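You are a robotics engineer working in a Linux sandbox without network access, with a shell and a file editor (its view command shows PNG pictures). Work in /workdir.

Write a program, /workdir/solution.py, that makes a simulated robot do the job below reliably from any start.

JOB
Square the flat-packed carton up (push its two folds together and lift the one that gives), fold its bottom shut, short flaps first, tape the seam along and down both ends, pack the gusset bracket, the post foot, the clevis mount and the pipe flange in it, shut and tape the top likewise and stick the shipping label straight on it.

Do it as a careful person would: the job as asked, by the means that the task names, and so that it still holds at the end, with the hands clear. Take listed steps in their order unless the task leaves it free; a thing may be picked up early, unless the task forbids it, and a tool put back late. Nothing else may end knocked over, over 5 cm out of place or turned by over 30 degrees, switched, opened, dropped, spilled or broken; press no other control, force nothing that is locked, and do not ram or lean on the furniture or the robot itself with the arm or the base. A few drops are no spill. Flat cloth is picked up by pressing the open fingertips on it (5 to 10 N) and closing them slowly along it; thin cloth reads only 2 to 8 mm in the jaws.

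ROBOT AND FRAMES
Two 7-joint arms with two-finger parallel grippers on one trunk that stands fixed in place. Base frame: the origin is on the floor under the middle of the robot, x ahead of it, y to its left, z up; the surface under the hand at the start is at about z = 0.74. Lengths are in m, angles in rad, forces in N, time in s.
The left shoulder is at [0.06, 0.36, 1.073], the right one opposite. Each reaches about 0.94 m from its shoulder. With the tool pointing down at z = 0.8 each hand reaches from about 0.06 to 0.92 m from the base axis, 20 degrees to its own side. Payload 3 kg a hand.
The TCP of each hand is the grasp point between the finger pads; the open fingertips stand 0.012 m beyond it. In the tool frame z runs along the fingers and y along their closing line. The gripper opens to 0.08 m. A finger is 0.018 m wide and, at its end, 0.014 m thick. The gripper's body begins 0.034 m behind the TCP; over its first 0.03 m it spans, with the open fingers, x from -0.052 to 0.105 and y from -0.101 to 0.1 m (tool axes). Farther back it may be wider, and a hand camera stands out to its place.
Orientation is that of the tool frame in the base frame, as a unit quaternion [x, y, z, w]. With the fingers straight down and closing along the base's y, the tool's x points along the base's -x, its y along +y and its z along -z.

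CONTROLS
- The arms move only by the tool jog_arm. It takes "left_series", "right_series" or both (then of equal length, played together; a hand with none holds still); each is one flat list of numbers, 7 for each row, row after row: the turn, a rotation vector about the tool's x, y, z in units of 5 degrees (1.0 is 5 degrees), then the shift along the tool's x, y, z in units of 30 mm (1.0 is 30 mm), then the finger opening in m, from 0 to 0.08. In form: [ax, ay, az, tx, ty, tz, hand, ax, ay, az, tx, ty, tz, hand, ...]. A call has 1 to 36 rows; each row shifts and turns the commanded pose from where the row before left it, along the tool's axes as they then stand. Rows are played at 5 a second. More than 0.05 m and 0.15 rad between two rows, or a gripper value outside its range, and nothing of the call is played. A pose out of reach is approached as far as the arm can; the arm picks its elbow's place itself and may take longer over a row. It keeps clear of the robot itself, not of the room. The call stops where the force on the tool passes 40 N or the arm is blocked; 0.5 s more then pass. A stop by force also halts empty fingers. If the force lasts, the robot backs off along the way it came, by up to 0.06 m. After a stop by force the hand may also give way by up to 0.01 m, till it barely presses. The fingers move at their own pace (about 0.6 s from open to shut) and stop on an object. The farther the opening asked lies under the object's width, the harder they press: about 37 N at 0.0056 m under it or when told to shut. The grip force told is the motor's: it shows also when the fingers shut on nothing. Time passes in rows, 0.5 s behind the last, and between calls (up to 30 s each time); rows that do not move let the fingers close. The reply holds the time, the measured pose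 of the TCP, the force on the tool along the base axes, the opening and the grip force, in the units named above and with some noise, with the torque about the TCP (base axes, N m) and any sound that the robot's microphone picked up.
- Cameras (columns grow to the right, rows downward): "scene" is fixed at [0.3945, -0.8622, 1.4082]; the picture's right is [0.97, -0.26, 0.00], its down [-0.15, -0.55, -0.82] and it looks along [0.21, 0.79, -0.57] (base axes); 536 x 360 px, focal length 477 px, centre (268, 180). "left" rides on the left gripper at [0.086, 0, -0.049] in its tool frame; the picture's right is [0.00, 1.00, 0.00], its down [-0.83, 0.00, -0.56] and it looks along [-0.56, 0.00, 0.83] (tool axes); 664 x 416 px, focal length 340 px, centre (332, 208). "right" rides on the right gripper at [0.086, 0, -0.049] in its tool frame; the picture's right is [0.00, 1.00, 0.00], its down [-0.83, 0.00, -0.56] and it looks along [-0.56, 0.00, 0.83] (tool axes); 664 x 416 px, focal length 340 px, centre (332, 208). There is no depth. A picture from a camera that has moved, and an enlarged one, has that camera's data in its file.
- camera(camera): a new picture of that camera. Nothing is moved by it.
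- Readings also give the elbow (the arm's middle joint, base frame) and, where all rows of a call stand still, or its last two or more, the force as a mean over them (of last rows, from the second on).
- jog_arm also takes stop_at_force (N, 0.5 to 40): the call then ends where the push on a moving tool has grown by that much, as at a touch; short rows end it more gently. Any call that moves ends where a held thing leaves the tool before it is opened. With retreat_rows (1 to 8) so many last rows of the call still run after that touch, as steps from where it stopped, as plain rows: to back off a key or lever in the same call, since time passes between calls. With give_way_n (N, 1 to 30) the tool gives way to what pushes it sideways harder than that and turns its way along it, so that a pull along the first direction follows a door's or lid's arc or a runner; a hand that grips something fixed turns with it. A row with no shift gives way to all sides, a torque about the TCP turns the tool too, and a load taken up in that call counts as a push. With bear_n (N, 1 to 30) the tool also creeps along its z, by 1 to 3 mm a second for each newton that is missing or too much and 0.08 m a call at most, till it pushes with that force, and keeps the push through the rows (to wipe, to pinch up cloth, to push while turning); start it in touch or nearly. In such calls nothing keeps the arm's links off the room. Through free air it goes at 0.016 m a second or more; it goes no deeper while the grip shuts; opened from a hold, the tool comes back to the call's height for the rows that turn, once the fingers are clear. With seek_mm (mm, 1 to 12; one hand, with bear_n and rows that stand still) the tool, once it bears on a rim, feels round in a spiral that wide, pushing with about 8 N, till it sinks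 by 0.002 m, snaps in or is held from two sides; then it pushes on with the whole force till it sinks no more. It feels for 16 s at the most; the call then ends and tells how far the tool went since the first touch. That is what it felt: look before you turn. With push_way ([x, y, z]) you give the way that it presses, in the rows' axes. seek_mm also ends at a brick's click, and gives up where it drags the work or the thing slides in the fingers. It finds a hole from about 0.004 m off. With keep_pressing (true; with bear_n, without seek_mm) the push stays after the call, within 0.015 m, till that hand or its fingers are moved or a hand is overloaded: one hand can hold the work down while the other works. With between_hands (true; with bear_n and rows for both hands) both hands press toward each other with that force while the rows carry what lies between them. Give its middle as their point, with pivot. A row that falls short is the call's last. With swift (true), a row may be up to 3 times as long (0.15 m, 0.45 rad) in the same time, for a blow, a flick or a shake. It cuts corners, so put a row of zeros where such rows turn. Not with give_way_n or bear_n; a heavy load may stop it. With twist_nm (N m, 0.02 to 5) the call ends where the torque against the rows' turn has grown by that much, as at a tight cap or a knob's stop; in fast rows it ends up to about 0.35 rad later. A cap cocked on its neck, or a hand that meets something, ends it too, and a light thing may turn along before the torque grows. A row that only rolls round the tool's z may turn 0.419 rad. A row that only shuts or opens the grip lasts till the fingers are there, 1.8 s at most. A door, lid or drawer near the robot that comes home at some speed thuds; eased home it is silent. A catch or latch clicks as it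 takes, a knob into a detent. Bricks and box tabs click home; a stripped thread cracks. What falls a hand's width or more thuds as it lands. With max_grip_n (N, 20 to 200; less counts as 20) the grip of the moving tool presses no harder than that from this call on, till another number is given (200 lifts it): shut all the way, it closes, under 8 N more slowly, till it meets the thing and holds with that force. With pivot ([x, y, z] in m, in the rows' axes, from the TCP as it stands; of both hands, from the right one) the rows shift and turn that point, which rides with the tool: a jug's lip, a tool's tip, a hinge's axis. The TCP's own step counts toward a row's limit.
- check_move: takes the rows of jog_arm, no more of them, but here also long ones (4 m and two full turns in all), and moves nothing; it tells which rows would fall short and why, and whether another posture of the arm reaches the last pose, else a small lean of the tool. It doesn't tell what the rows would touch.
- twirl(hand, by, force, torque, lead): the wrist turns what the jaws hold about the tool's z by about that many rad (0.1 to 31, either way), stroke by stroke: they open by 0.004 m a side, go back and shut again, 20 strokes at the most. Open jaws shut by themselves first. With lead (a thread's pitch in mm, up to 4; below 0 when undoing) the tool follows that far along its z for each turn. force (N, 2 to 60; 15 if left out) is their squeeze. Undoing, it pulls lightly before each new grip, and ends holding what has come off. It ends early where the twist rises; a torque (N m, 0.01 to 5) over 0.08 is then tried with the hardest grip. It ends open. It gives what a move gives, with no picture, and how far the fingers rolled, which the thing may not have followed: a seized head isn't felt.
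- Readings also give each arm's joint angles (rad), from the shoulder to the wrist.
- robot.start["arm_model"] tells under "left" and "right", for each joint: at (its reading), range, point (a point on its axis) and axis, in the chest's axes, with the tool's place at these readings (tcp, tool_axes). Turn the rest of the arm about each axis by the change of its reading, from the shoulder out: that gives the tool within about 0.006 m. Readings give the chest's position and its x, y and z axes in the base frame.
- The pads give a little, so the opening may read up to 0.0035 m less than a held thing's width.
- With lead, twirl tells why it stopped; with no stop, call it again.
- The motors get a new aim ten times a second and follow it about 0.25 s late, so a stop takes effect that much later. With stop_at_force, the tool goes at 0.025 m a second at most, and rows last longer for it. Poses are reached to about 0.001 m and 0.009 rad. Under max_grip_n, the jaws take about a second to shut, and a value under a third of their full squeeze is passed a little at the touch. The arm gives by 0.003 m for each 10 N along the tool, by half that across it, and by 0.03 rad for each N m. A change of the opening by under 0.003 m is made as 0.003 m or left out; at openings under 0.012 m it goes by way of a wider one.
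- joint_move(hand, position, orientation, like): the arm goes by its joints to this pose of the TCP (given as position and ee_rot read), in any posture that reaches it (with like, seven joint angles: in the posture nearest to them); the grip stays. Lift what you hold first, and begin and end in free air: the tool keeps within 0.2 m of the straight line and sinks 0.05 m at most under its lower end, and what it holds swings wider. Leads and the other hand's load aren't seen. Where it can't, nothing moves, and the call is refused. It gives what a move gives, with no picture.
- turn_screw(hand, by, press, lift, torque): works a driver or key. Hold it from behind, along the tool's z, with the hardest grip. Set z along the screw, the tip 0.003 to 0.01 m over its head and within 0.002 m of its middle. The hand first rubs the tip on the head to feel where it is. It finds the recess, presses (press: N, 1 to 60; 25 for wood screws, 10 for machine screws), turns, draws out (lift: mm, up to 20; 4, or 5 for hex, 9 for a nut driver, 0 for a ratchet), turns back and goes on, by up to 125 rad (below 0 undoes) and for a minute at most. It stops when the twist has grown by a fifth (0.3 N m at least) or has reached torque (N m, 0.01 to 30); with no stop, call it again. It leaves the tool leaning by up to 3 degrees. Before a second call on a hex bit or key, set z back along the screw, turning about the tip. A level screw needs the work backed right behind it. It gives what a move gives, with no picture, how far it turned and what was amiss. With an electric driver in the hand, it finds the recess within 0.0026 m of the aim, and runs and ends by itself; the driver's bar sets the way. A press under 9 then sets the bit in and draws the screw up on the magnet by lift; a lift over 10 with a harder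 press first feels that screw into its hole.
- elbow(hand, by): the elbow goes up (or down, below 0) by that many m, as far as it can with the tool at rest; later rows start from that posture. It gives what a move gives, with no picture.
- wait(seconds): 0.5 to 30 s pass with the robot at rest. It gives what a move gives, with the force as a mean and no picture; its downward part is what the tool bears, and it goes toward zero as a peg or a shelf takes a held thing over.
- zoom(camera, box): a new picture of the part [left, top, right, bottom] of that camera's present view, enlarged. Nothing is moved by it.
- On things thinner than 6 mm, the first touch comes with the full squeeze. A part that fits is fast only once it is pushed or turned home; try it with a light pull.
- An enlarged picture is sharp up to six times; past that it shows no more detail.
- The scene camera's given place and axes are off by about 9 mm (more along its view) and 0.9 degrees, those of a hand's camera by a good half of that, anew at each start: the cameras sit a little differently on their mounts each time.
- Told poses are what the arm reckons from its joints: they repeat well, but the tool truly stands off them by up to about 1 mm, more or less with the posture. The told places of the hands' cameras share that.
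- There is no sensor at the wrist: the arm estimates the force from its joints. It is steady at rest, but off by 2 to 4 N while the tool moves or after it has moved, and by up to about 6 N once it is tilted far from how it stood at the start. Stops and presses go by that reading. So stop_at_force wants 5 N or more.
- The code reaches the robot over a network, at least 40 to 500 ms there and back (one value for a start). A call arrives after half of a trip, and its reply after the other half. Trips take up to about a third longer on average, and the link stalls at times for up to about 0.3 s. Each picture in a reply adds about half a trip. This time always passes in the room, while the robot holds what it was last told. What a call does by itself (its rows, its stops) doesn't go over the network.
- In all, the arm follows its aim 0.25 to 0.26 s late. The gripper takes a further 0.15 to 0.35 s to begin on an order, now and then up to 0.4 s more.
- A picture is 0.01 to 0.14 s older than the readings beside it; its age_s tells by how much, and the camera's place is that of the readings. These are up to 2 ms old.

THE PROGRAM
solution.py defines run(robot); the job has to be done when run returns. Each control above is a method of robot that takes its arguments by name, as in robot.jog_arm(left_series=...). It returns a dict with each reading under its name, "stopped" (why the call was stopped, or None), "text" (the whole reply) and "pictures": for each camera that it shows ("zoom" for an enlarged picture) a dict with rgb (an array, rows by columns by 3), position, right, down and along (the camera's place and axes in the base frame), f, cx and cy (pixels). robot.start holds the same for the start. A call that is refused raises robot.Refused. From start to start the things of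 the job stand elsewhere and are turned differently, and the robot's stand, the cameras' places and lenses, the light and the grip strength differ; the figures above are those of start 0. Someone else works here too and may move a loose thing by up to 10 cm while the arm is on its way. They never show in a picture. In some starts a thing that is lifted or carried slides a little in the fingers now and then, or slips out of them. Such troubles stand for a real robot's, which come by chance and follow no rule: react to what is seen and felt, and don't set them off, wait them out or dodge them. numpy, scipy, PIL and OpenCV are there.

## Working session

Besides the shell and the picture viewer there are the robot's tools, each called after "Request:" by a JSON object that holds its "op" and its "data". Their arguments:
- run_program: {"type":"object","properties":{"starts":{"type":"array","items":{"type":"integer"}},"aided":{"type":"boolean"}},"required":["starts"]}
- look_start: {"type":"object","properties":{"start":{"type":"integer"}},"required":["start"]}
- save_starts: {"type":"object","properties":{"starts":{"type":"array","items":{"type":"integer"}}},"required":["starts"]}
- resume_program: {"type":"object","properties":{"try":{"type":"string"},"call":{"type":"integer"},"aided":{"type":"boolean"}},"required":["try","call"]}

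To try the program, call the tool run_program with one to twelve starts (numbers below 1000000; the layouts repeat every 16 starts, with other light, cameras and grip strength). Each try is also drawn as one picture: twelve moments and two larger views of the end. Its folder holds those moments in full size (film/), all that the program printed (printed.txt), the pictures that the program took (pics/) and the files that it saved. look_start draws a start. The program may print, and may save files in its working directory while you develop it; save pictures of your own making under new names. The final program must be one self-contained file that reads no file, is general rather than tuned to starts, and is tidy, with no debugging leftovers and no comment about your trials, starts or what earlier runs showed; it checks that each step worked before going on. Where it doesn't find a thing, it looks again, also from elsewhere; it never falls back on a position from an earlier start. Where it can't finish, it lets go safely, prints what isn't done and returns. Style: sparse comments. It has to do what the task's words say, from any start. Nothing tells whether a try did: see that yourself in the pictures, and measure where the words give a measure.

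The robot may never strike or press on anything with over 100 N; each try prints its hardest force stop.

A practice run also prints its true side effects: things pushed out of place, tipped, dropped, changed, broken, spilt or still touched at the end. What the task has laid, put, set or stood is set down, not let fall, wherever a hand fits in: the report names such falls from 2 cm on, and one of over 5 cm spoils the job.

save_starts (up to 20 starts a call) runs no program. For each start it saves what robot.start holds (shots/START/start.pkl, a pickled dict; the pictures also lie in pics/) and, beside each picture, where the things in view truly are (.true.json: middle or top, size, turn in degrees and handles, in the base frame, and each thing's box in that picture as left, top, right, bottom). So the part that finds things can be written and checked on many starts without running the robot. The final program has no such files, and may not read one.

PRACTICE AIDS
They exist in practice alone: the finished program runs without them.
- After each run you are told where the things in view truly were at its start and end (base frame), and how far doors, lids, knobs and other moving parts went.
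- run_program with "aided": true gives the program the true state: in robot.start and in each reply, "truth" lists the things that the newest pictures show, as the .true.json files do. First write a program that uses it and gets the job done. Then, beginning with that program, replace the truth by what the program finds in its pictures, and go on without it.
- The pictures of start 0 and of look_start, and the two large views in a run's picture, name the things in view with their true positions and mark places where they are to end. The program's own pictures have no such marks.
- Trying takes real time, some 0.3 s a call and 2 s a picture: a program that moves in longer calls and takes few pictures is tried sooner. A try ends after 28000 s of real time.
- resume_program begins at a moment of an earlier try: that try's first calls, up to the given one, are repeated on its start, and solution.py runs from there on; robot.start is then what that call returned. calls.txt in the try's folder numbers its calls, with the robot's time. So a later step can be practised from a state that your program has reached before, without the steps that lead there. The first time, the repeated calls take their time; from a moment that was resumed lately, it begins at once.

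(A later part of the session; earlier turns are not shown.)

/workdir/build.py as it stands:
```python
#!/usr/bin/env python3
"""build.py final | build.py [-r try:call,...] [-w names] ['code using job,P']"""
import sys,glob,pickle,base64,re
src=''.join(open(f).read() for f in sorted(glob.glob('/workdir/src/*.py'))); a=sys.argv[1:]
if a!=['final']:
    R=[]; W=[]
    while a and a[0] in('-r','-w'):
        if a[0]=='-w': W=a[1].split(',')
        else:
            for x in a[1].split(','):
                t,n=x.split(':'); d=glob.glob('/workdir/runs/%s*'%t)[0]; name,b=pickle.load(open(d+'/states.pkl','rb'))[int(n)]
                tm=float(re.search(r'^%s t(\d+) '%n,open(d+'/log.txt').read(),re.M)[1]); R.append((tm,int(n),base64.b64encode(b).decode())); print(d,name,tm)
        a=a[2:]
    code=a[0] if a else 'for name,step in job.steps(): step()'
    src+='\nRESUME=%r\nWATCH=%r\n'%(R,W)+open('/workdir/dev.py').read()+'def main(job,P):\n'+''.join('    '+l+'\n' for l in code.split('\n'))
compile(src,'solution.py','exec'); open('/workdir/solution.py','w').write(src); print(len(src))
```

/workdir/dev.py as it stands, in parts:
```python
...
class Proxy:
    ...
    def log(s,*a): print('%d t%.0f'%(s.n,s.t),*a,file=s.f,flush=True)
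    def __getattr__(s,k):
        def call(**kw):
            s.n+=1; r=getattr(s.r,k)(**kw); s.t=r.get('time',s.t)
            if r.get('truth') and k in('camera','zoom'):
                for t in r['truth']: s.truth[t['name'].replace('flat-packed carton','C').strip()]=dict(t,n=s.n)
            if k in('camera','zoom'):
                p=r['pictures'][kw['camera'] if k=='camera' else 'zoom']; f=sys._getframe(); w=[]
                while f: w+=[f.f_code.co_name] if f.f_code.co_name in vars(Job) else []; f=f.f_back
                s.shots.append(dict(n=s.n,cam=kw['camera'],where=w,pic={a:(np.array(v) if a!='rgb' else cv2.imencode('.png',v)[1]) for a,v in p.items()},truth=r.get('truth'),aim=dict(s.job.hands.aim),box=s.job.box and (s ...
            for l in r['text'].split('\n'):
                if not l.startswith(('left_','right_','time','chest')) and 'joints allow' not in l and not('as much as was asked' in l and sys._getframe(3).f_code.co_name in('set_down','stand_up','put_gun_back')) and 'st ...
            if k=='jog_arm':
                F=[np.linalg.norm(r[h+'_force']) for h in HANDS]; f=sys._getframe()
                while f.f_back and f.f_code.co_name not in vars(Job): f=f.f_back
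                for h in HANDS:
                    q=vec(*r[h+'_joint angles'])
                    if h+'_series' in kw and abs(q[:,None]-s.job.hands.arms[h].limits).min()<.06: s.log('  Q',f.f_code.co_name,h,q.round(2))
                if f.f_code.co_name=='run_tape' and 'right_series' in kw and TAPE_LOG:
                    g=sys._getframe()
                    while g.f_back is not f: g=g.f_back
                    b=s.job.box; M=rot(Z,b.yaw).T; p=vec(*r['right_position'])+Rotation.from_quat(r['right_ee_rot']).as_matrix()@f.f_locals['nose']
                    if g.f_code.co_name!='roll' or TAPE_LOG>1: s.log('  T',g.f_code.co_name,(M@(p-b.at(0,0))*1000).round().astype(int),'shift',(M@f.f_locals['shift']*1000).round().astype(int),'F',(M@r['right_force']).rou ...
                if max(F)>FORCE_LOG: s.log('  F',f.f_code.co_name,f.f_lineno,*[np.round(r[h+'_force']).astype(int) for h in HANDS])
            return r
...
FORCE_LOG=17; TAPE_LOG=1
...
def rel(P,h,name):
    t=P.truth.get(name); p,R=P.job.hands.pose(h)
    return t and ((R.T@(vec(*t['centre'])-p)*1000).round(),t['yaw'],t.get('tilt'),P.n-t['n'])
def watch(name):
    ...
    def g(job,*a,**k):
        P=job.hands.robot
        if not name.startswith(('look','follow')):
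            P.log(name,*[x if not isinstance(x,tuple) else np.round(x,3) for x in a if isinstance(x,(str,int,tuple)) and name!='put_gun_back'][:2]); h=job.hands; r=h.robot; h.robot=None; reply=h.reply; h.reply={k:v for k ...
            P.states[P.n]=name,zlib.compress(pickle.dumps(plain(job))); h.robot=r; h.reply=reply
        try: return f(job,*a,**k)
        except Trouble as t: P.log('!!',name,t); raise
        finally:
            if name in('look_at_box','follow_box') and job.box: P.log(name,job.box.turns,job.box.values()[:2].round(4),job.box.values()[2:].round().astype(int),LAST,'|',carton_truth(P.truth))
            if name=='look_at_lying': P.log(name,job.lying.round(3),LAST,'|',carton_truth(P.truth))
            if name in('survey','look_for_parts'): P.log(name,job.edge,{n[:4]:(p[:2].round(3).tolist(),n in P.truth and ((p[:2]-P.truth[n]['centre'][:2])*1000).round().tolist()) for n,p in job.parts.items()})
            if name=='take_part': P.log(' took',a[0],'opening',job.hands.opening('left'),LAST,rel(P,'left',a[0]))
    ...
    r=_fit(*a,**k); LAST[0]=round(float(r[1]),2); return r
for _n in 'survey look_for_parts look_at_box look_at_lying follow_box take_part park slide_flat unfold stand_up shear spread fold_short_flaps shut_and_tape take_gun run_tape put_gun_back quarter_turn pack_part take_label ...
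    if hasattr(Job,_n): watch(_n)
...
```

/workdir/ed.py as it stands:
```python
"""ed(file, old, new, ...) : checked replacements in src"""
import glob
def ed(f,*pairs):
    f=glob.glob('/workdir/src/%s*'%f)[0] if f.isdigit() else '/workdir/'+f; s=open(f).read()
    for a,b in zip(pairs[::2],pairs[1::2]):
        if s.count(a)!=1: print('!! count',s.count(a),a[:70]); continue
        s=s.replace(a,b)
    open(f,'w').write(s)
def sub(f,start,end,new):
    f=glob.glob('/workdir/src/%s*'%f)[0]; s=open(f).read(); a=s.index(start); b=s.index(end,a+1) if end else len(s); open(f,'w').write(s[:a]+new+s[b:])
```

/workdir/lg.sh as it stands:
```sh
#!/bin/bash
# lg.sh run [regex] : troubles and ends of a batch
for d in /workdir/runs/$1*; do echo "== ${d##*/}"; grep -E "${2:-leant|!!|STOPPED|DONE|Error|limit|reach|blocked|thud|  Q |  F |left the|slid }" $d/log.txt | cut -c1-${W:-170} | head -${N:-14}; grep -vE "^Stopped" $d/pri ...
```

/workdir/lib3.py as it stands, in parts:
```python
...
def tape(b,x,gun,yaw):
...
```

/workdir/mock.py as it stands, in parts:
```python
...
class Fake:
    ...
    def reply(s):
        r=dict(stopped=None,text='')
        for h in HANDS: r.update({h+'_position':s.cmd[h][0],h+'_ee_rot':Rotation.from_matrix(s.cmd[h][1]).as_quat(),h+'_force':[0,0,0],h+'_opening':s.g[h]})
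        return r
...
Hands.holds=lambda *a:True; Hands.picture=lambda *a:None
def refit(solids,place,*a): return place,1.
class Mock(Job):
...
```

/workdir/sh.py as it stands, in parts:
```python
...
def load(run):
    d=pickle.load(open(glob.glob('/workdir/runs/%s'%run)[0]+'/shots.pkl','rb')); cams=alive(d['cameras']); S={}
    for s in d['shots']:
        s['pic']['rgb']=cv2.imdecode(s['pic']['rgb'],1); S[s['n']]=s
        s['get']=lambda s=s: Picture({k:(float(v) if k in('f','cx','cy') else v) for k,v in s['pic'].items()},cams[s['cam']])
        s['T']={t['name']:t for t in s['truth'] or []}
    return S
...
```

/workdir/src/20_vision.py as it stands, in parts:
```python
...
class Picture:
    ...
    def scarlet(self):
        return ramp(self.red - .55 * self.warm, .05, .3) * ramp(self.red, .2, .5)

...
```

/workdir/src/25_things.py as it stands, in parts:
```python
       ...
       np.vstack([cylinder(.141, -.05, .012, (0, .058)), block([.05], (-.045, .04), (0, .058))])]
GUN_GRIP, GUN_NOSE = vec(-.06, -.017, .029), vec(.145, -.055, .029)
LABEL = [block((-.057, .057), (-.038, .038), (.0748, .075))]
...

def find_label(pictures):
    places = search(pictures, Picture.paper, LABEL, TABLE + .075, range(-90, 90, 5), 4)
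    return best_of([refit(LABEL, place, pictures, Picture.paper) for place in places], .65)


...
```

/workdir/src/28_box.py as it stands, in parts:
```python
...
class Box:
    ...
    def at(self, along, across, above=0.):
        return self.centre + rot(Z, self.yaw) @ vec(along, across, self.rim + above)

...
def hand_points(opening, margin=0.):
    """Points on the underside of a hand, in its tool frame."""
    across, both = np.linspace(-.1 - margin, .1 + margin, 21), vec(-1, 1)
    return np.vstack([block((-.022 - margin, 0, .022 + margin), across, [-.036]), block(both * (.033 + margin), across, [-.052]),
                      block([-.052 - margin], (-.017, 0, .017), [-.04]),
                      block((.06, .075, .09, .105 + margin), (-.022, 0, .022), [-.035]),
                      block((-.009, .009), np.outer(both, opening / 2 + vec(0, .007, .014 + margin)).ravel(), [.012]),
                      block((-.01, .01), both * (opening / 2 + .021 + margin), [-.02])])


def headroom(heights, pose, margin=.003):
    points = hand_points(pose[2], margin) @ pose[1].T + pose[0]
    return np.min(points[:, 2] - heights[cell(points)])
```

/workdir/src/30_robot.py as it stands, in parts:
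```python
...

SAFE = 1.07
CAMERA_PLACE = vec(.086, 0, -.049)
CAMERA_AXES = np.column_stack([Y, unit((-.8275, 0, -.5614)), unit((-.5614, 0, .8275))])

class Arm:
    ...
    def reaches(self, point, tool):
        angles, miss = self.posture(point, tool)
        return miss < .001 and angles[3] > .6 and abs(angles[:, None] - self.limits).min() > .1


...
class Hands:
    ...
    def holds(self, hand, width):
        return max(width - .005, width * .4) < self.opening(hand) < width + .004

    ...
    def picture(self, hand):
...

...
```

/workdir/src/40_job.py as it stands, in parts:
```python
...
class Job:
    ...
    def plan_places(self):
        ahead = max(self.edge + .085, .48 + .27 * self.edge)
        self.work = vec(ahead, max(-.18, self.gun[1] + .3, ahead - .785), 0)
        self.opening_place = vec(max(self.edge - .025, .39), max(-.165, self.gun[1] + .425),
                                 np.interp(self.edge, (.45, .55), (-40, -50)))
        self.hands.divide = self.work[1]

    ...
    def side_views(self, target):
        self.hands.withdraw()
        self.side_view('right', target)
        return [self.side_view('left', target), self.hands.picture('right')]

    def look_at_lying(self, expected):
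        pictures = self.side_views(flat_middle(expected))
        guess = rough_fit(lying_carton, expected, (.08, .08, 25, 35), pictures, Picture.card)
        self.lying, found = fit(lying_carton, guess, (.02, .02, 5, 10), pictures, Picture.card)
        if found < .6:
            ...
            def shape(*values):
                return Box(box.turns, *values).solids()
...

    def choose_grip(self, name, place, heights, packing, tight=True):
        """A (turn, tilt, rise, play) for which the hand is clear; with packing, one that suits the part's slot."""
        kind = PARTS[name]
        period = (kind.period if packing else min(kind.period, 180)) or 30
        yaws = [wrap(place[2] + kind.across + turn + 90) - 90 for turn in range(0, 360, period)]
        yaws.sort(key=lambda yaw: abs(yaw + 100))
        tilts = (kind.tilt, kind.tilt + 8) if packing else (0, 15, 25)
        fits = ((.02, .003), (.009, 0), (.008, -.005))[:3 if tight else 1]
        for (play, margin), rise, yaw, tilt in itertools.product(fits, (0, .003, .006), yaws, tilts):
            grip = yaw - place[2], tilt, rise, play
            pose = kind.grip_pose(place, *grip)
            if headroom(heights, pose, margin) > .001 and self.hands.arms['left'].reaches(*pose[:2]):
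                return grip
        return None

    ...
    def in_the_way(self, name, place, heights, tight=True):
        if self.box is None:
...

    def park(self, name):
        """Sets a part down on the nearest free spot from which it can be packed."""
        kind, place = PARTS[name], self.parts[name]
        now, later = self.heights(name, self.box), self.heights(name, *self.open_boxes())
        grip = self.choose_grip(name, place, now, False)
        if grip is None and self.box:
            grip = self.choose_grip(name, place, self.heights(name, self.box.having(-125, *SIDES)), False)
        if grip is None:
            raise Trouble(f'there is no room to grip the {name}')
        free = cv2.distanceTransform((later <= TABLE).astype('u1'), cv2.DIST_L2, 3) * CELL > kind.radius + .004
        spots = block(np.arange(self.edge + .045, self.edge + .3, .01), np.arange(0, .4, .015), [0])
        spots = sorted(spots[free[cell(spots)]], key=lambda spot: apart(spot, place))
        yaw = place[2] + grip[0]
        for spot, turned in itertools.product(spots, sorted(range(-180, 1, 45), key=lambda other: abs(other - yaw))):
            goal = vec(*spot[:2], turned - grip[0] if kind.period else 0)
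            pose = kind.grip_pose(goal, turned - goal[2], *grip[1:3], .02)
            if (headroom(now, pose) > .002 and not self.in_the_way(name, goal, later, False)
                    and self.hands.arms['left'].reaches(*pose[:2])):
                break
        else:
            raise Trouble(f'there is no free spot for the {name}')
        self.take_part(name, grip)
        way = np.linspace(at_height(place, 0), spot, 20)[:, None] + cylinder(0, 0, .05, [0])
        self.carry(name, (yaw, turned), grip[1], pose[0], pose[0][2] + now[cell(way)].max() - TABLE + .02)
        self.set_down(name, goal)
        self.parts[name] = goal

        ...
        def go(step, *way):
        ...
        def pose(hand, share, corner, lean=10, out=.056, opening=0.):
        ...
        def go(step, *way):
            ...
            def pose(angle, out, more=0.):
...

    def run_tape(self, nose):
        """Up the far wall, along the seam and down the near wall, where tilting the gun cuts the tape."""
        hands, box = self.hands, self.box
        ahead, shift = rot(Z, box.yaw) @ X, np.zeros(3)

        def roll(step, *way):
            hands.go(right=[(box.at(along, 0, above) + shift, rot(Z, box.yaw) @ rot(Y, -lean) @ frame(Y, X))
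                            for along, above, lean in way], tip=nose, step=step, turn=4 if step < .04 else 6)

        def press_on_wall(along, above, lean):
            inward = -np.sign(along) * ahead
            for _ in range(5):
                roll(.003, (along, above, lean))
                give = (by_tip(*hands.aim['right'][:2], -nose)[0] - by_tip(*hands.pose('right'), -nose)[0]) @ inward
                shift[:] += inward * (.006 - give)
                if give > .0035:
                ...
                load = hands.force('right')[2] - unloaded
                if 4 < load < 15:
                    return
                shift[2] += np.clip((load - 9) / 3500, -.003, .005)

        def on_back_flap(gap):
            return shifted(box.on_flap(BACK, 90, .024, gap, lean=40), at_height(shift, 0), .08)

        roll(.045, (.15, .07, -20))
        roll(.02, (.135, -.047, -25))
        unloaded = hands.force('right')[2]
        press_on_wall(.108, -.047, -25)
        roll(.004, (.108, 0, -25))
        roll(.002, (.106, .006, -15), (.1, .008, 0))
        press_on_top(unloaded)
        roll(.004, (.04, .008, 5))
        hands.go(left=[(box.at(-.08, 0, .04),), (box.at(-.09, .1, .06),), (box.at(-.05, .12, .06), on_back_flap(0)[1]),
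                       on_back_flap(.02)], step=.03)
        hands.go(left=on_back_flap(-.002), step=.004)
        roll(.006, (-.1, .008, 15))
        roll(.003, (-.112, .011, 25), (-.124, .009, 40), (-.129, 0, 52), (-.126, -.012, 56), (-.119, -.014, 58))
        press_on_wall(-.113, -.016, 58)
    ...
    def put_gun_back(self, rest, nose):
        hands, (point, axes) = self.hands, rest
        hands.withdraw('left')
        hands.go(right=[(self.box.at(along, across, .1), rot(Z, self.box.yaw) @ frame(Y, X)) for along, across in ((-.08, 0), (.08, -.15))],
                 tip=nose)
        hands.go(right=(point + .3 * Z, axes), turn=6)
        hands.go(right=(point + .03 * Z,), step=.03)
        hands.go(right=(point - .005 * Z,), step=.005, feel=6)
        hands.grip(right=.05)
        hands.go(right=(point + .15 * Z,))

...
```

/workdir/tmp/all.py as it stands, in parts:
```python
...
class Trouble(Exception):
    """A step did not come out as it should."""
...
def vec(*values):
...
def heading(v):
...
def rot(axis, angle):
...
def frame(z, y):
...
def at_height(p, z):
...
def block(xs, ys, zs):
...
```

View /workdir/tmp/a.png

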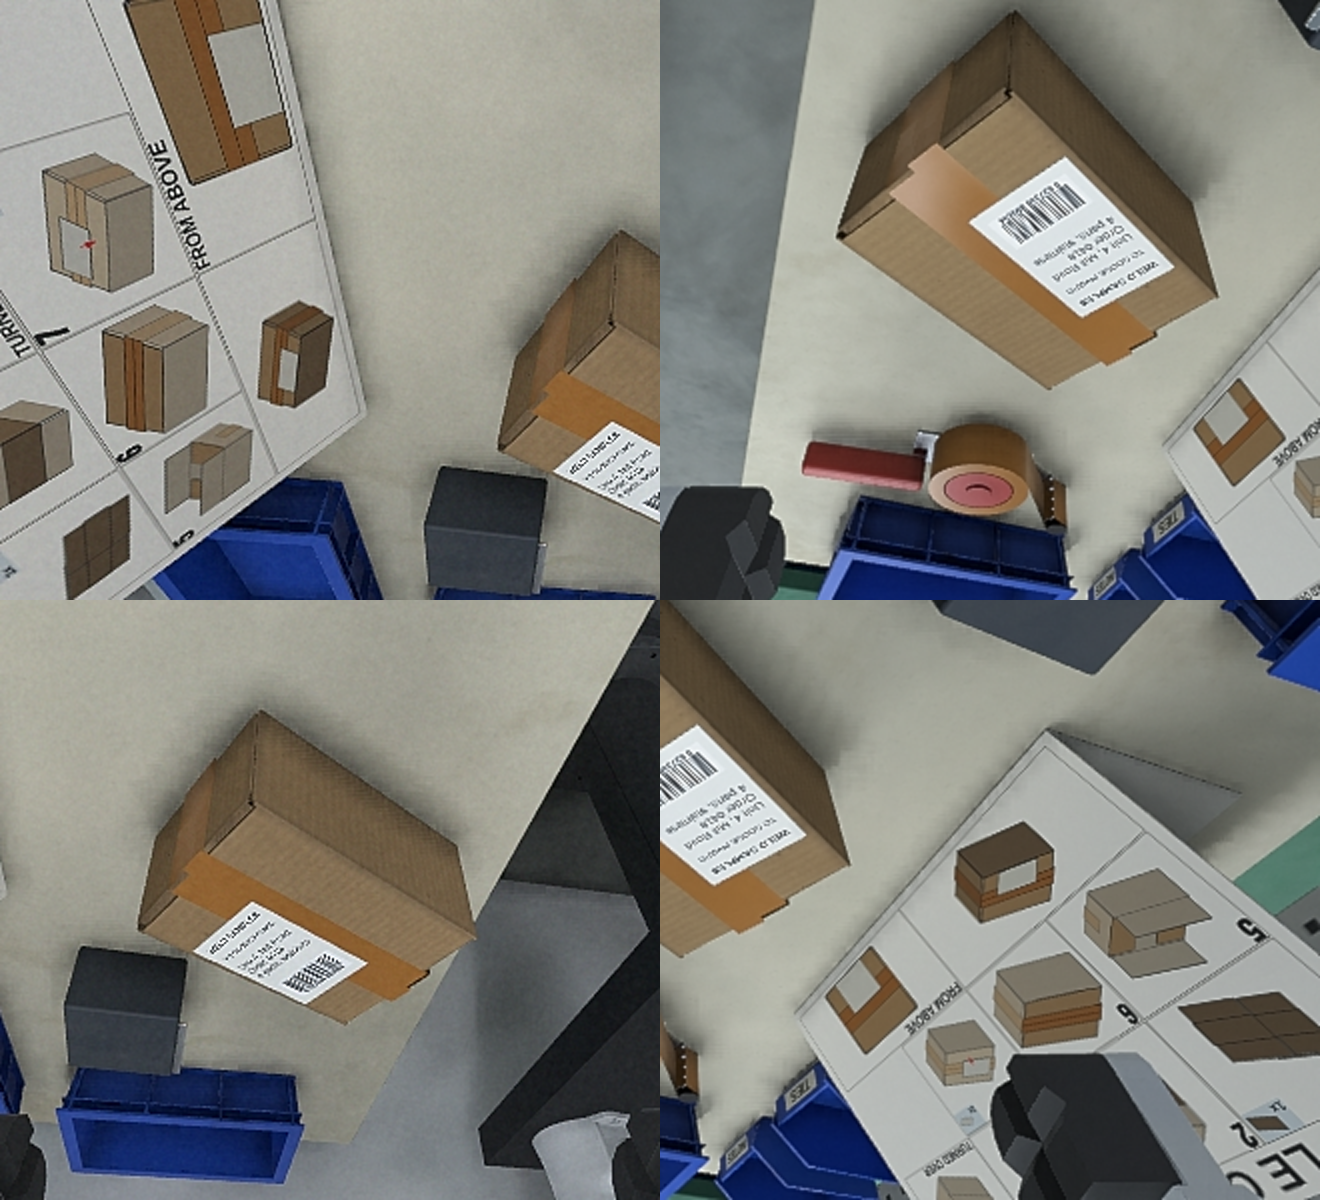

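```bash
cd /workdir; grep -nE "leant" -B6 -A3 runs/053_start12/log.txt | cut -c1-190 | head -40; echo; grep -nE "leant" -B4 -A2 runs/053_start5/log.txt | cut -c1-190 | head -20; echo; grep -A14 "take_gun" runs/053_start2/log.txt | cut -c1-170 | head -24; python3 - <<'E'
import pickle,numpy as np
S=pickle.load(open('/workdir/shots/0/start.pkl','rb'))
print(np.round(S['arm_model']['left']['range'],2).tolist())
E
```

```text
3-22 t33 survey 0.35000000000000014 {'pipe': ([0.569, 0.214], [0.0, -0.0]), 'post': ([0.428, 0.19], [1.0, -0.0]), 'clev': ([0.383, 0.285], [0.0, -1.0]), 'guss': ([0.544, 0.101], [4.0, -5.0])
4-22 t33 park gusset bracket
5-22 t33 take_part gusset bracket [-540.     25.      0.      0.02]
6-24 t44   Q take_part left [ 2.86 -0.25 -2.48  2.57 -0.34 -0.04 -3.2 ]
7-29 t50  took gusset bracket opening 0.0475 [0.99] (array([17., -1., 29.]), -42.0, 0, 2)
8-35 t59 slide_flat
9:37 t64   > the left forearm leant on something, up to 151 N
10-37 t64   > hardest press of base, trunk or arm so far: 148 N
11-37 t64   > stopped in row 4 (left hand): the arm was blocked (forearm on something outside)
12-38 t66   > hardest press of base, trunk or arm so far: 148 N

59-349 t667   > stopped in row 13 (left hand): changed
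60-351 t670 pack_part gusset bracket
61-351 t670 take_part gusset bracket [-360.     18.      0.      0.02]
62-354 t678   Q take_part left [ 2.02 -0.11 -1.61  2.76  0.13  0.08 -3.66]
63:356 t682   > the left forearm leant on something, up to 84 N
64-356 t682   > hardest press of base, trunk or arm so far: 70 N
65-356 t682   > stopped in row 2 (left hand): the arm was blocked
66-356 t682 !! take_part stopped in row 2 (left hand): the arm was blocked; the commanded pose is now the measured one
67-356 t682  took gusset bracket opening 0.0676 [0.54] (array([-69.,   2., 113.]), 136.0, 0, 1)
68-356 t682 !! pack_part stopped in row 2 (left hand): the arm was blocked; the commanded pose is now the measured one
69-357 t684   > hardest press of base, trunk or arm so far: 70 N
70:358 t685   > the left forearm leant on something, up to 74 N
71-358 t685   > hardest press of base, trunk or arm so far: 70 N
72-358 t685   > stopped in row 3 (left hand): the arm was blocked (forearm on something outside)

216 t371 take_gun
229 t389 run_tape
230 t392   > right hand out of reach: row 9 (row 9: the arm is stretched; short by 0.021 m and 0.105 rad)
231 t393   > right hand out of reach: row 1 (row 1: the arm is stretched; short by 0.018 m and 0.087 rad)
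232 t394   > right hand out of reach: row 1 (row 1: the arm is stretched; short by 0.017 m and 0.087 rad)
233 t395   > right hand out of reach: row 1 (row 1: the arm is stretched; short by 0.015 m and 0.07 rad)
234 t397   > right hand out of reach: row 1 (row 1: the arm is stretched; short by 0.014 m and 0.07 rad)
235 t397   > right hand out of reach: row 1 (row 1: the arm is stretched; short by 0.015 m and 0.07 rad)
236 t399   > right hand out of reach: row 1 (row 1: the arm is stretched; short by 0.028 m and 0.122 rad)
237 t400   > right hand out of reach: row 1 (row 1: the arm is stretched; short by 0.021 m and 0.105 rad)
238 t400   > right hand out of reach: row 1 (row 1: the arm is stretched; short by 0.02 m and 0.087 rad)
239 t402   > right hand out of reach: row 1 (row 1: the arm is stretched; short by 0.019 m and 0.087 rad)
240 t403   > right hand out of reach: row 1 (row 1: the arm is stretched; short by 0.018 m and 0.087 rad)
241 t404   > right hand out of reach: row 1 (row 1: the arm is stretched; short by 0.018 m and 0.087 rad)
242 t405   > right hand out of reach: row 1 (row 1: the arm is stretched; short by 0.017 m and 0.07 rad)
--
319 t522 take_gun
332 t541 run_tape
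333 t544   > right hand out of reach: row 8 (row 8: the arm is stretched; short by 0.009 m and 0.035 rad)
334 t545   > right hand out of reach: row 1 (row 1: the arm is stretched; short by 0.026 m and 0.122 rad)
335 t546   > right hand out of reach: row 1 (row 1: the arm is stretched; short by 0.019 m and 0.105 rad)
336 t547   > right hand out of reach: row 1 (row 1: the arm is stretched; short by 0.019 m and 0.087 rad)
337 t548   > right hand out of reach: row 1 (row 1: the arm is stretched; short by 0.018 m and 0.087 rad)
338 t550   > right hand out of reach: row 1 (row 1: the arm is stretched; short by 0.017 m and 0.087 rad)
[[-2.86, 2.86], [-1.73, 1.73], [-2.86, 2.86], [0.1, 3.04], [-2.86, 2.86], [-0.58, 3.12], [-3.65, 2.08]]
```

```bash
cd /workdir; cat > tmp/e.py <<'E'
exec(open('/workdir/ed.py').read())
ed('25',"GUN_GRIP, GUN_NOSE = vec(-.06, -.017, .029)","GUN_GRIP, GUN_NOSE = vec(-.034, -.017, .029)",
"def find_label(pictures):",'''def gun_droop(picture):
    """How far the held gun has turned nose down in the fingers, from where its handle's edges converge."""
    rows = np.arange(150, 330, 6)
    patches = cv2.connectedComponents((picture.scarlet() > .4).astype('u1'))[1][rows]
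    handle = patches == np.bincount(patches[:, 270:400].ravel(), minlength=2)[1:].argmax() + 1
    widths = handle.shape[1] - handle.argmax(axis=1) - handle[:, ::-1].argmax(axis=1)
    slope, offset = np.polyfit(rows, widths, 1)
    if slope < .05 or np.std(widths - slope * rows - offset) > 3:
        return None
    ray = (0, (-offset / slope - picture.centre[1]) / picture.focal, 1)
    ray = CAMERA_AXES @ Rotation.from_rotvec(picture.camera.mount[3:]).apply(ray)
    return heading((-ray[0], ray[2]))


def find_label(pictures):''')
ed('30',"abs(angles[:, None] - self.limits).min() > .1","(abs(angles[:, None] - self.limits).min(axis=1) > JOINT_ROOM).all()",
"SAFE = 1.07\n","SAFE = 1.07\nJOINT_ROOM = vec(.1, .1, .1, .15, .1, .3, .5)\n")
ed('40','''    def run_tape(self, nose):
        """Up the far wall, along the seam and down the near wall, where tilting the gun cuts the tape."""
        hands, box = self.hands, self.box
        ahead, shift = rot(Z, box.yaw) @ X, np.zeros(3)

        def roll(step, *way):
            hands.go(right=[(box.at(along, 0, above) + shift, rot(Z, box.yaw) @ rot(Y, -lean) @ frame(Y, X))
''','''    def raise_gun(self, nose):
        """Brings the gun nose down over the carton's far end and gives its droop in the fingers."""
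        hands, box = self.hands, self.box
        hands.go(right=(hands.aim['right'][0] + .22 * Z,), step=.03)
        hands.go(right=[(box.at(.13, 0, .07), rot(Z, box.yaw) @ rot(Y, 10) @ frame(Y, X))] * 3, tip=nose, turn=6)
        droop = gun_droop(hands.picture('right'))
        if not hands.holds('right', .022) or droop is None or abs(droop) > 20:
            raise Trouble('the tape gun has slipped')
        return droop

    def run_tape(self, nose, droop):
        """Up the far wall, along the seam and down the near wall, where tilting the gun cuts the tape."""
        hands, box = self.hands, self.box
        ahead, shift, nose = rot(Z, box.yaw) @ X, np.zeros(3), rot(Y, droop) @ nose

        def roll(step, *way):
            hands.go(right=[(box.at(along, 0, above) + shift, rot(Z, box.yaw) @ rot(Y, -lean) @ frame(Y, X) @ rot(Y, -droop))
''','''        roll(.045, (.15, .07, -20))
        roll(.02, (.135, -.047, -25))
''','''        roll(.02, (.135, .02, -15), (.128, -.047, -17))
''','''press_on_wall(.108, -.047, -25)
        roll(.004, (.108, 0, -25))
        roll(.002, (.106, .006, -15)''','''press_on_wall(.108, -.047, -17)
        roll(.004, (.108, 0, -17))
        roll(.002, (.106, .006, -12)''',
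'''        hands.go(right=(point + .03 * Z,), step=.03)
        hands.go(right=(point - .005 * Z,), step=.005, feel=6)
''','''        hands.go(right=(point + .05 * Z,), step=.03)
        hands.go(right=(point + .005 * Z,), step=.01)
        hands.go(right=(point - .005 * Z,), step=.003, feel=6)
''','''        hands.picture('right')
        try:
            hands.go(right=(rest[0] + .3 * Z,), step=.03)
            hands.picture('right')
            self.run_tape(nose)
''','''        hands.picture('right')
        try:
            self.run_tape(nose, self.raise_gun(nose))
''',
"ahead = max(self.edge + .085, .48 + .27 * self.edge)","ahead = max(self.edge + .078, .48 + .26 * self.edge)",
"else (0, 15, 25)","else (0, 15, -15, 25, -25)",
"""            if headroom(heights, pose, margin) > .001 and self.hands.arms['left'].reaches(*pose[:2]):
""","""            if headroom(heights, pose, margin) > .001 and self.reaches_down_to(pose):
""","""            if (headroom(now, pose) > .002 and not self.in_the_way(name, goal, later, False)
                    and self.hands.arms['left'].reaches(*pose[:2])):
""","""            if headroom(now, pose) > .002 and not self.in_the_way(name, goal, later, False) and self.reaches_down_to(pose):
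""","""    def choose_grip(self""","""    def reaches_down_to(self, pose):
        return all(self.hands.arms['left'].reaches(point, pose[1]) for point in (pose[0], at_height(pose[0], 1)))

    def choose_grip(self""")
ed('dev.py',"                if max(F)>FORCE_LOG","                if 'left_series' in kw and r['left_elbow'][1]>.40: s.log('  E',f.f_code.co_name,np.round(r['left_elbow'],2),np.round(r['left_joint angles'],1))\n                if max(F)>FORCE_LOG",
"        try: return f(job,*a,**k)\n","        try:\n            v=f(job,*a,**k)\n            if name=='raise_gun':\n                d=rel(P,'right','red tape gun'); P.log(' droop',round(v,1),d and (d[0],round(heading((-d[0][0],d[0][2])),1),d[-1]),'grip',job.hands.reply['right_finger_force'])\n            return v\n",
"take_gun run_tape","take_gun raise_gun run_tape","and name!='put_gun_back'","and name not in('put_gun_back','run_tape')")
ed('mock.py',"def refit(solids,place,*a)","def gun_droop(p): return 0.\ndef refit(solids,place,*a)")
ed('lg.sh',"  Q |","  Q |  E |droop|")
E
python3 tmp/e.py; SKIP='take_label. l-feeder|fold_long_flaps. arms|lay_label2 arms' python3 mock.py
```

```text
0 t906 work[ 0.59 -0.18] moved clev(0.46 0.05)>(0.46 0.08) guss(0.48 -0.09)>(0.45 0.26)
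   set_down l-crate 1, quarter_turn1 l-feeder -16
1 t866 work[ 0.58 -0.16] moved 
   unfold l-j6 4, stand_up r-j4 7, take_part2 l-crate 2, take_part2 l-feeder 3
2 t902 work[ 0.62 -0.16] moved clev(0.77 0.07)>(0.77 0.08) guss(0.66 0.04)>(0.59 0.21)
   take_label2 l-j7 1
3 t929 work[ 0.61 -0.17] moved post(0.53 0.08)>(0.55 0.09) clev(0.70 0.04)>(0.69 0.08) guss(0.56 -0.01)>(0.63 0.12)
   take_part l-feeder -13, set_down l-feeder -5, unfold l-j7 3, take_part2 l-feeder 0
4 t906 work[ 0.6  -0.18] moved guss(0.53 0.03)>(0.55 0.16) clev(0.63 -0.03)>(0.52 0.24)
   take_part l-feeder 0, quarter_turn1 l-feeder 1, take_label2 l-j7 6
5 t905 work[ 0.58 -0.18] moved clev(0.68 0.21)>(0.50 0.14) guss(0.49 0.01)>(0.44 0.20)
   take_part l-crate 2, take_part l-feeder -13, unfold l-j7 2, unfold l-j6 7, stand_up r-j4 7, take_label2 l-j5 1
6 t903 work[ 0.61 -0.17] moved clev(0.68 -0.03)>(0.61 0.09) guss(0.57 -0.10)>(0.57 0.22)
   take_part l-feeder 2, unfold l-j7 3, quarter_turn1 l-feeder 1
7 t905 work[ 0.63 -0.16] moved guss(0.59 0.07)>(0.59 0.27) clev(0.72 0.07)>(0.65 0.10)
   set_down l-crate 1, fold_short_flaps2 r-miss -1, fold_short_flaps2 r-straight -24, fold_short_flaps2 r-j4 0
8 t906 work[ 0.61 -0.18] moved guss(0.57 0.01)>(0.54 0.06) clev(0.67 -0.03)>(0.76 0.14)
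   unfold r-gun -12, take_part2 l-crate 3, lay_label2 l-j7 5
9 t903 work[ 0.6  -0.18] moved clev(0.64 0.04)>(0.64 0.09) guss(0.53 0.01)>(0.51 0.04)
   take_part l-feeder 2, set_down l-feeder -5, raise_gun0 r-crate -47, put_gun_back0 r-crate -80, take_part2 l-feeder 0, raise_gun2 r-crate -47, put_gun_back2 r-crate -80
10 t902 work[ 0.6  -0.18] moved guss(0.52 0.03)>(0.51 0.04) clev(0.64 0.02)>(0.59 0.09)
   quarter_turn1 l-feeder 1, take_label2 l-j7 5
11 t904 work[ 0.6  -0.18] moved guss(0.64 0.06)>(0.61 0.10) pipe(0.54 0.02)>(0.53 0.06)
   take_gun0 r-crate 2, put_gun_back0 r-crate -3, take_part2 l-crate 0, take_gun2 r-crate 2, put_gun_back2 r-crate -3
12 t882 work[ 0.57 -0.14] moved guss(0.54 0.11)>(0.53 0.15)
   slide_flat r-j1 5, unfold l-j6 0, stand_up r-j4 6, run_tape0 r-j5 7, take_part2 l-feeder 1
13 t905 work[ 0.58 -0.18] moved guss(0.52 0.06)>(0.46 0.09) clev(0.64 0.05)>(0.63 0.09)
   take_part l-feeder 0, unfold l-j6 6, stand_up r-j4 6, take_label2 l-j5 7
14 t904 work[ 0.57 -0.18] moved guss(0.39 0.06)>(0.40 0.08) clev(0.52 0.04)>(0.48 0.08)
   unfold l-j7 2, unfold l-j6 7, stand_up r-j4 7, run_tape0 r-j4 7, spread2 r-poster 12, take_part2 l-feeder 1, fold_short_flaps2 r-poster 4, run_tape2 r-j4 7, take_label2 l-j5 0
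15 t903 work[ 0.58 -0.18] moved clev(0.57 0.08)>(0.52 0.22) guss(0.49 0.03)>(0.44 0.22)
   take_part l-feeder 2, set_down l-crate -6, unfold l-j6 1, stand_up r-j4 5, take_part2 l-crate 1, lay_label2 l-j7 7
```

```bash
cd /workdir; cat > tmp/e.py <<'E'
exec(open('/workdir/ed.py').read())
ed('28',"block((.06, .075, .09, .105 + margin), (-.022, 0, .022), [-.035]),","block((.06, .075, .09, .105 + margin), (-.022, 0, .022), (-.035, -.06, -.08)),",
"block(both * (.033 + margin), across, [-.052])","block(both * (.033 + margin), across, (-.052, -.1))")
E
python3 tmp/e.py; python3 mock.py 3 5 15 9; ./build.py
```

```text
3 t929 work[ 0.61 -0.17] moved post(0.53 0.08)>(0.55 0.09) clev(0.70 0.04)>(0.64 0.09) guss(0.56 -0.01)>(0.57 0.16)
   take_part l-feeder -13
5 t905 work[ 0.58 -0.18] moved clev(0.68 0.21)>(0.50 0.14) guss(0.49 0.01)>(0.44 0.20)
   take_part l-crate 2, take_part l-feeder -13
15 t903 work[ 0.58 -0.18] moved clev(0.57 0.08)>(0.52 0.22) guss(0.49 0.03)>(0.44 0.22)
   take_part l-feeder 2, set_down l-crate -6, take_part2 l-crate 1
9 t901 work[ 0.6  -0.18] moved clev(0.64 0.04)>(0.59 0.09) guss(0.53 0.01)>(0.51 0.04)
   take_part l-feeder 2, raise_gun0 r-crate -47, put_gun_back0 r-crate -80, raise_gun2 r-crate -47, put_gun_back2 r-crate -80
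78118
```

Request:
{"op": "run_program", "data": {"starts": [2,9,8,14,12,7,3,15,1,4], "aided": true}}

```text
start 2: the program ran to its end; ended at 584 s after 317 calls; force stops 1, the hardest at 49 N; side effects: none; picture: runs/054_start2/film.png
truly, at the start (base frame, m): flat-packed carton middle [0.728, -0.143, 0.742], turned -98.0 degrees; gusset bracket middle [0.659, 0.039, 0.759], turned -94.0 degrees; flat-packed carton inside top [0.684, -0.137, 0.818], turned -98.0 degrees; post foot middle [0.636, 0.136, 0.759], turned -84.0 degrees; clevis mount middle [0.77, 0.068, 0.759], turned 177.0 degrees; pipe flange middle [0.744, 0.152, 0.758], turned -90.0 degrees; shipping label middle [0.881, 0.11, 0.815], turned -74.0 degrees; flat-packed carton back bottom flap middle [0.618, -0.279, 0.751], turned to 0.0 degrees (shut 90.0, open 0.0); flat-packed carton right bottom flap middle [0.617, -0.309, 0.744], turned to -0.0 degrees (shut 90.0, open 0.0); flat-packed carton front bottom flap middle [0.64, -0.13, 0.742], turned to 0.0 degrees (shut 90.0, open 0.0); flat-packed carton left bottom flap middle [0.648, -0.101, 0.748], turned to 0.0 degrees (shut 90.0, open 0.0); flat-packed carton back wall middle [0.706, -0.292, 0.751], turned to 178.0 degrees (shut 90.0, open 0.0); flat-packed carton left wall middle [0.732, -0.113, 0.748], turned to 2.0 degrees (shut 90.0, open 0.0); small crate middle [0.81, 0.38, 0.777], turned 1.0 degrees; flat-packed carton back top flap middle [0.794, -0.304, 0.751], turned to 0.0 degrees (shut 90.0, open 0.0); flat-packed carton front top flap middle [0.816, -0.156, 0.742], turned to 0.0 degrees (shut 90.0, open 0.0)
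truly, at the end (base frame, m): flat-packed carton middle [0.587, -0.224, 0.866], turned -21.0 degrees; gusset bracket middle [0.662, 0.225, 0.759], turned 0.0 degrees; post foot middle [0.636, 0.136, 0.759], turned -84.0 degrees; clevis mount middle [0.77, 0.075, 0.759], turned -135.0 degrees; pipe flange middle [0.744, 0.152, 0.758], turned -90.0 degrees; shipping label middle [0.881, 0.11, 0.815], turned -74.0 degrees; flat-packed carton back bottom flap middle [0.638, -0.109, 0.943], turned to 46.9 degrees (shut 90.0, open 0.0); flat-packed carton left bottom flap middle [0.553, -0.13, 0.914], turned to 88.6 degrees (shut 90.0, open 0.0); flat-packed carton back wall middle [0.648, -0.083, 0.866], turned to 92.5 degrees (shut 90.0, open 0.0); flat-packed carton left wall middle [0.518, -0.115, 0.866], turned to 87.5 degrees (shut 90.0, open 0.0); flat-packed carton front bottom flap middle [0.596, -0.199, 0.944], turned to 45.4 degrees (shut 90.0, open 0.0); flat-packed carton right bottom flap middle [0.682, -0.177, 0.914], turned to 88.6 degrees (shut 90.0, open 0.0); flat-packed carton right wall middle [0.717, -0.192, 0.866], turned to 87.5 degrees (shut 90.0, open 0.0); flat-packed carton left top flap middle [0.517, -0.115, 0.782], turned to -1.0 degrees (shut 90.0, open 0.0); flat-packed carton back top flap middle [0.648, -0.083, 0.778], turned to -0.3 degrees (shut 90.0, open 0.0); red tape gun middle [0.803, -0.545, 0.769], turned -7.0 degrees
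truly, parts that move: flat-packed carton back bottom flap turns from 90 (shut) to 0 (open) degrees: 0 at the start, -105 to 90 on the way, 46.9 at the end; flat-packed carton right bottom flap turns from 90 (shut) to 0 (open) degrees: -0 at the start, -9.9 to 122.6 on the way, 88.6 at the end; flat-packed carton front bottom flap turns from 90 (shut) to 0 (open) degrees: 0 at the start, -109.2 to 90 on the way, 45.4 at the end; flat-packed carton left bottom flap turns from 90 (shut) to 0 (open) degrees: 0 at the start, -9.7 to 118.9 on the way, 88.6 at the end; flat-packed carton back wall turns from 90 (shut) to 0 (open) degrees: 178 at the start, 45 to 178 on the way, 92.5 at the end; flat-packed carton left wall turns from 90 (shut) to 0 (open) degrees: 2 at the start, 2 to 135 on the way, 87.5 at the end; flat-packed carton back top flap turns from 90 (shut) to 0 (open) degrees: 0 at the start, -1.2 to 1.9 on the way, -0.3 at the end; flat-packed carton front top flap turns from 90 (shut) to 0 (open) degrees: 0 at the start, -0.1 to 3.7 on the way, 2.9 at the end
Interrupted: the tape gun has slipped
Trying again: the long flaps are not held shut
Interrupted: the tape gun has slipped
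Trying again: the long flaps are not held shut
Interrupted: stopped in row 5 (right hand): the force on the tool passed its limit at 49 N (the readings are from after the stop); the commanded pose is now the measured one
Stopped the long flaps are not held shut

start 9: the program ran to its end; ended at 607 s after 343 calls; force stops 0; side effects: none; picture: runs/054_start9/film.png
truly, at the start (base frame, m): flat-packed carton middle [0.634, -0.175, 0.742], turned -89.0 degrees; gusset bracket middle [0.526, 0.013, 0.759], turned -77.0 degrees; flat-packed carton inside top [0.59, -0.176, 0.818], turned -89.0 degrees; post foot middle [0.535, 0.144, 0.759], turned -133.0 degrees; clevis mount middle [0.638, 0.041, 0.759], turned -62.0 degrees; pipe flange middle [0.647, 0.166, 0.758], turned 52.0 degrees; shipping label middle [0.77, 0.074, 0.815], turned -108.0 degrees; flat-packed carton back wall middle [0.637, -0.325, 0.751], turned to 178.0 degrees (shut 90.0, open 0.0); flat-packed carton left wall middle [0.633, -0.145, 0.748], turned to 2.0 degrees (shut 90.0, open 0.0); flat-packed carton back bottom flap middle [0.549, -0.326, 0.751], turned to 0.0 degrees (shut 90.0, open 0.0); flat-packed carton back top flap middle [0.726, -0.323, 0.751], turned to 0.0 degrees (shut 90.0, open 0.0); flat-packed carton right wall middle [0.638, -0.355, 0.744], turned to 2.0 degrees (shut 90.0, open 0.0); flat-packed carton front bottom flap middle [0.545, -0.177, 0.742], turned to 0.0 degrees (shut 90.0, open 0.0); flat-packed carton front top flap middle [0.723, -0.173, 0.742], turned to 0.0 degrees (shut 90.0, open 0.0); flat-packed carton left bottom flap middle [0.549, -0.146, 0.748], turned to 0.0 degrees (shut 90.0, open 0.0); flat-packed carton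 left top flap middle [0.718, -0.143, 0.748], turned to 0.0 degrees (shut 90.0, open 0.0)
truly, at the end (base frame, m): flat-packed carton middle [0.559, -0.249, 0.866], turned -26.0 degrees; gusset bracket middle [0.507, 0.043, 0.759], turned -91.0 degrees; post foot middle [0.535, 0.144, 0.759], turned -133.0 degrees; pipe flange middle [0.647, 0.166, 0.758], turned 52.0 degrees; shipping label middle [0.77, 0.074, 0.815], turned -108.0 degrees; flat-packed carton back bottom flap middle [0.619, -0.138, 0.943], turned to 46.7 degrees (shut 90.0, open 0.0); flat-packed carton left bottom flap middle [0.533, -0.152, 0.914], turned to 88.3 degrees (shut 90.0, open 0.0); flat-packed carton left wall middle [0.499, -0.134, 0.866], turned to 88.0 degrees (shut 90.0, open 0.0); flat-packed carton back wall middle [0.631, -0.113, 0.866], turned to 92.0 degrees (shut 90.0, open 0.0); flat-packed carton front bottom flap middle [0.571, -0.224, 0.944], turned to 45.8 degrees (shut 90.0, open 0.0); flat-packed carton right bottom flap middle [0.657, -0.21, 0.914], turned to 88.4 degrees (shut 90.0, open 0.0); flat-packed carton right wall middle [0.691, -0.228, 0.866], turned to 88.0 degrees (shut 90.0, open 0.0); flat-packed carton left top flap middle [0.499, -0.133, 0.782], turned to -1.0 degrees (shut 90.0, open 0.0); flat-packed carton back top flap middle [0.631, -0.113, 0.778], turned to -0.3 degrees (shut 90.0, open 0.0); red tape gun middle [0.736, -0.613, 0.769], turned 15.0 degrees
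truly, parts that move: flat-packed carton back wall turns from 90 (shut) to 0 (open) degrees: 178 at the start, 45 to 178 on the way, 92 at the end; flat-packed carton left wall turns from 90 (shut) to 0 (open) degrees: 2 at the start, 2 to 135 on the way, 88 at the end; flat-packed carton back bottom flap turns from 90 (shut) to 0 (open) degrees: 0 at the start, -105.5 to 90.1 on the way, 46.7 at the end; flat-packed carton back top flap turns from 90 (shut) to 0 (open) degrees: 0 at the start, -1.4 to 1.5 on the way, -0.3 at the end; flat-packed carton right wall turns from 90 (shut) to 0 (open) degrees: 2 at the start, 2 to 135 on the way, 88 at the end; flat-packed carton front bottom flap turns from 90 (shut) to 0 (open) degrees: 0 at the start, -107.9 to 90 on the way, 45.8 at the end; flat-packed carton front top flap turns from 90 (shut) to 0 (open) degrees: 0 at the start, 0 to 3.6 on the way, 3.1 at the end; flat-packed carton left bottom flap turns from 90 (shut) to 0 (open) degrees: 0 at the start, -9.7 to 119.9 on the way, 88.3 at the end
Interrupted: the tape gun has slipped
Trying again: the long flaps are not held shut
Interrupted: the tape gun has slipped
Trying again: the long flaps are not held shut
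Interrupted: stopped in row 5 (right hand): the held thing left the tool; the commanded pose is now the measured one
Stopped the long flaps are not held shut

start 8: the program ran to its end; ended at 550 s after 294 calls; force stops 0; side effects: none; picture: runs/054_start8/film.png
truly, at the start (base frame, m): flat-packed carton middle [0.679, -0.186, 0.742], turned -74.0 degrees; gusset bracket middle [0.573, 0.014, 0.759], turned -21.0 degrees; flat-packed carton inside top [0.636, -0.198, 0.818], turned -74.0 degrees; post foot middle [0.592, 0.158, 0.759], turned 40.0 degrees; clevis mount middle [0.666, -0.028, 0.759], turned -165.0 degrees; pipe flange middle [0.695, 0.098, 0.758], turned 47.0 degrees; shipping label middle [0.843, 0.016, 0.815], turned -68.0 degrees; flat-packed carton back bottom flap middle [0.634, -0.355, 0.751], turned to 0.0 degrees (shut 90.0, open 0.0); flat-packed carton front bottom flap middle [0.593, -0.21, 0.742], turned to 0.0 degrees (shut 90.0, open 0.0); flat-packed carton back wall middle [0.72, -0.331, 0.751], turned to 178.0 degrees (shut 90.0, open 0.0); flat-packed carton left bottom flap middle [0.589, -0.18, 0.748], turned to 0.0 degrees (shut 90.0, open 0.0); flat-packed carton left wall middle [0.671, -0.157, 0.748], turned to 2.0 degrees (shut 90.0, open 0.0); small crate middle [0.76, 0.33, 0.777], turned 1.0 degrees; flat-packed carton back top flap middle [0.805, -0.306, 0.751], turned to 0.0 degrees (shut 90.0, open 0.0); flat-packed carton front top flap middle [0.765, -0.162, 0.742], turned to 0.0 degrees (shut 90.0, open 0.0); red tape gun middle [0.694, -0.546, 0.769], turned 23.0 degrees
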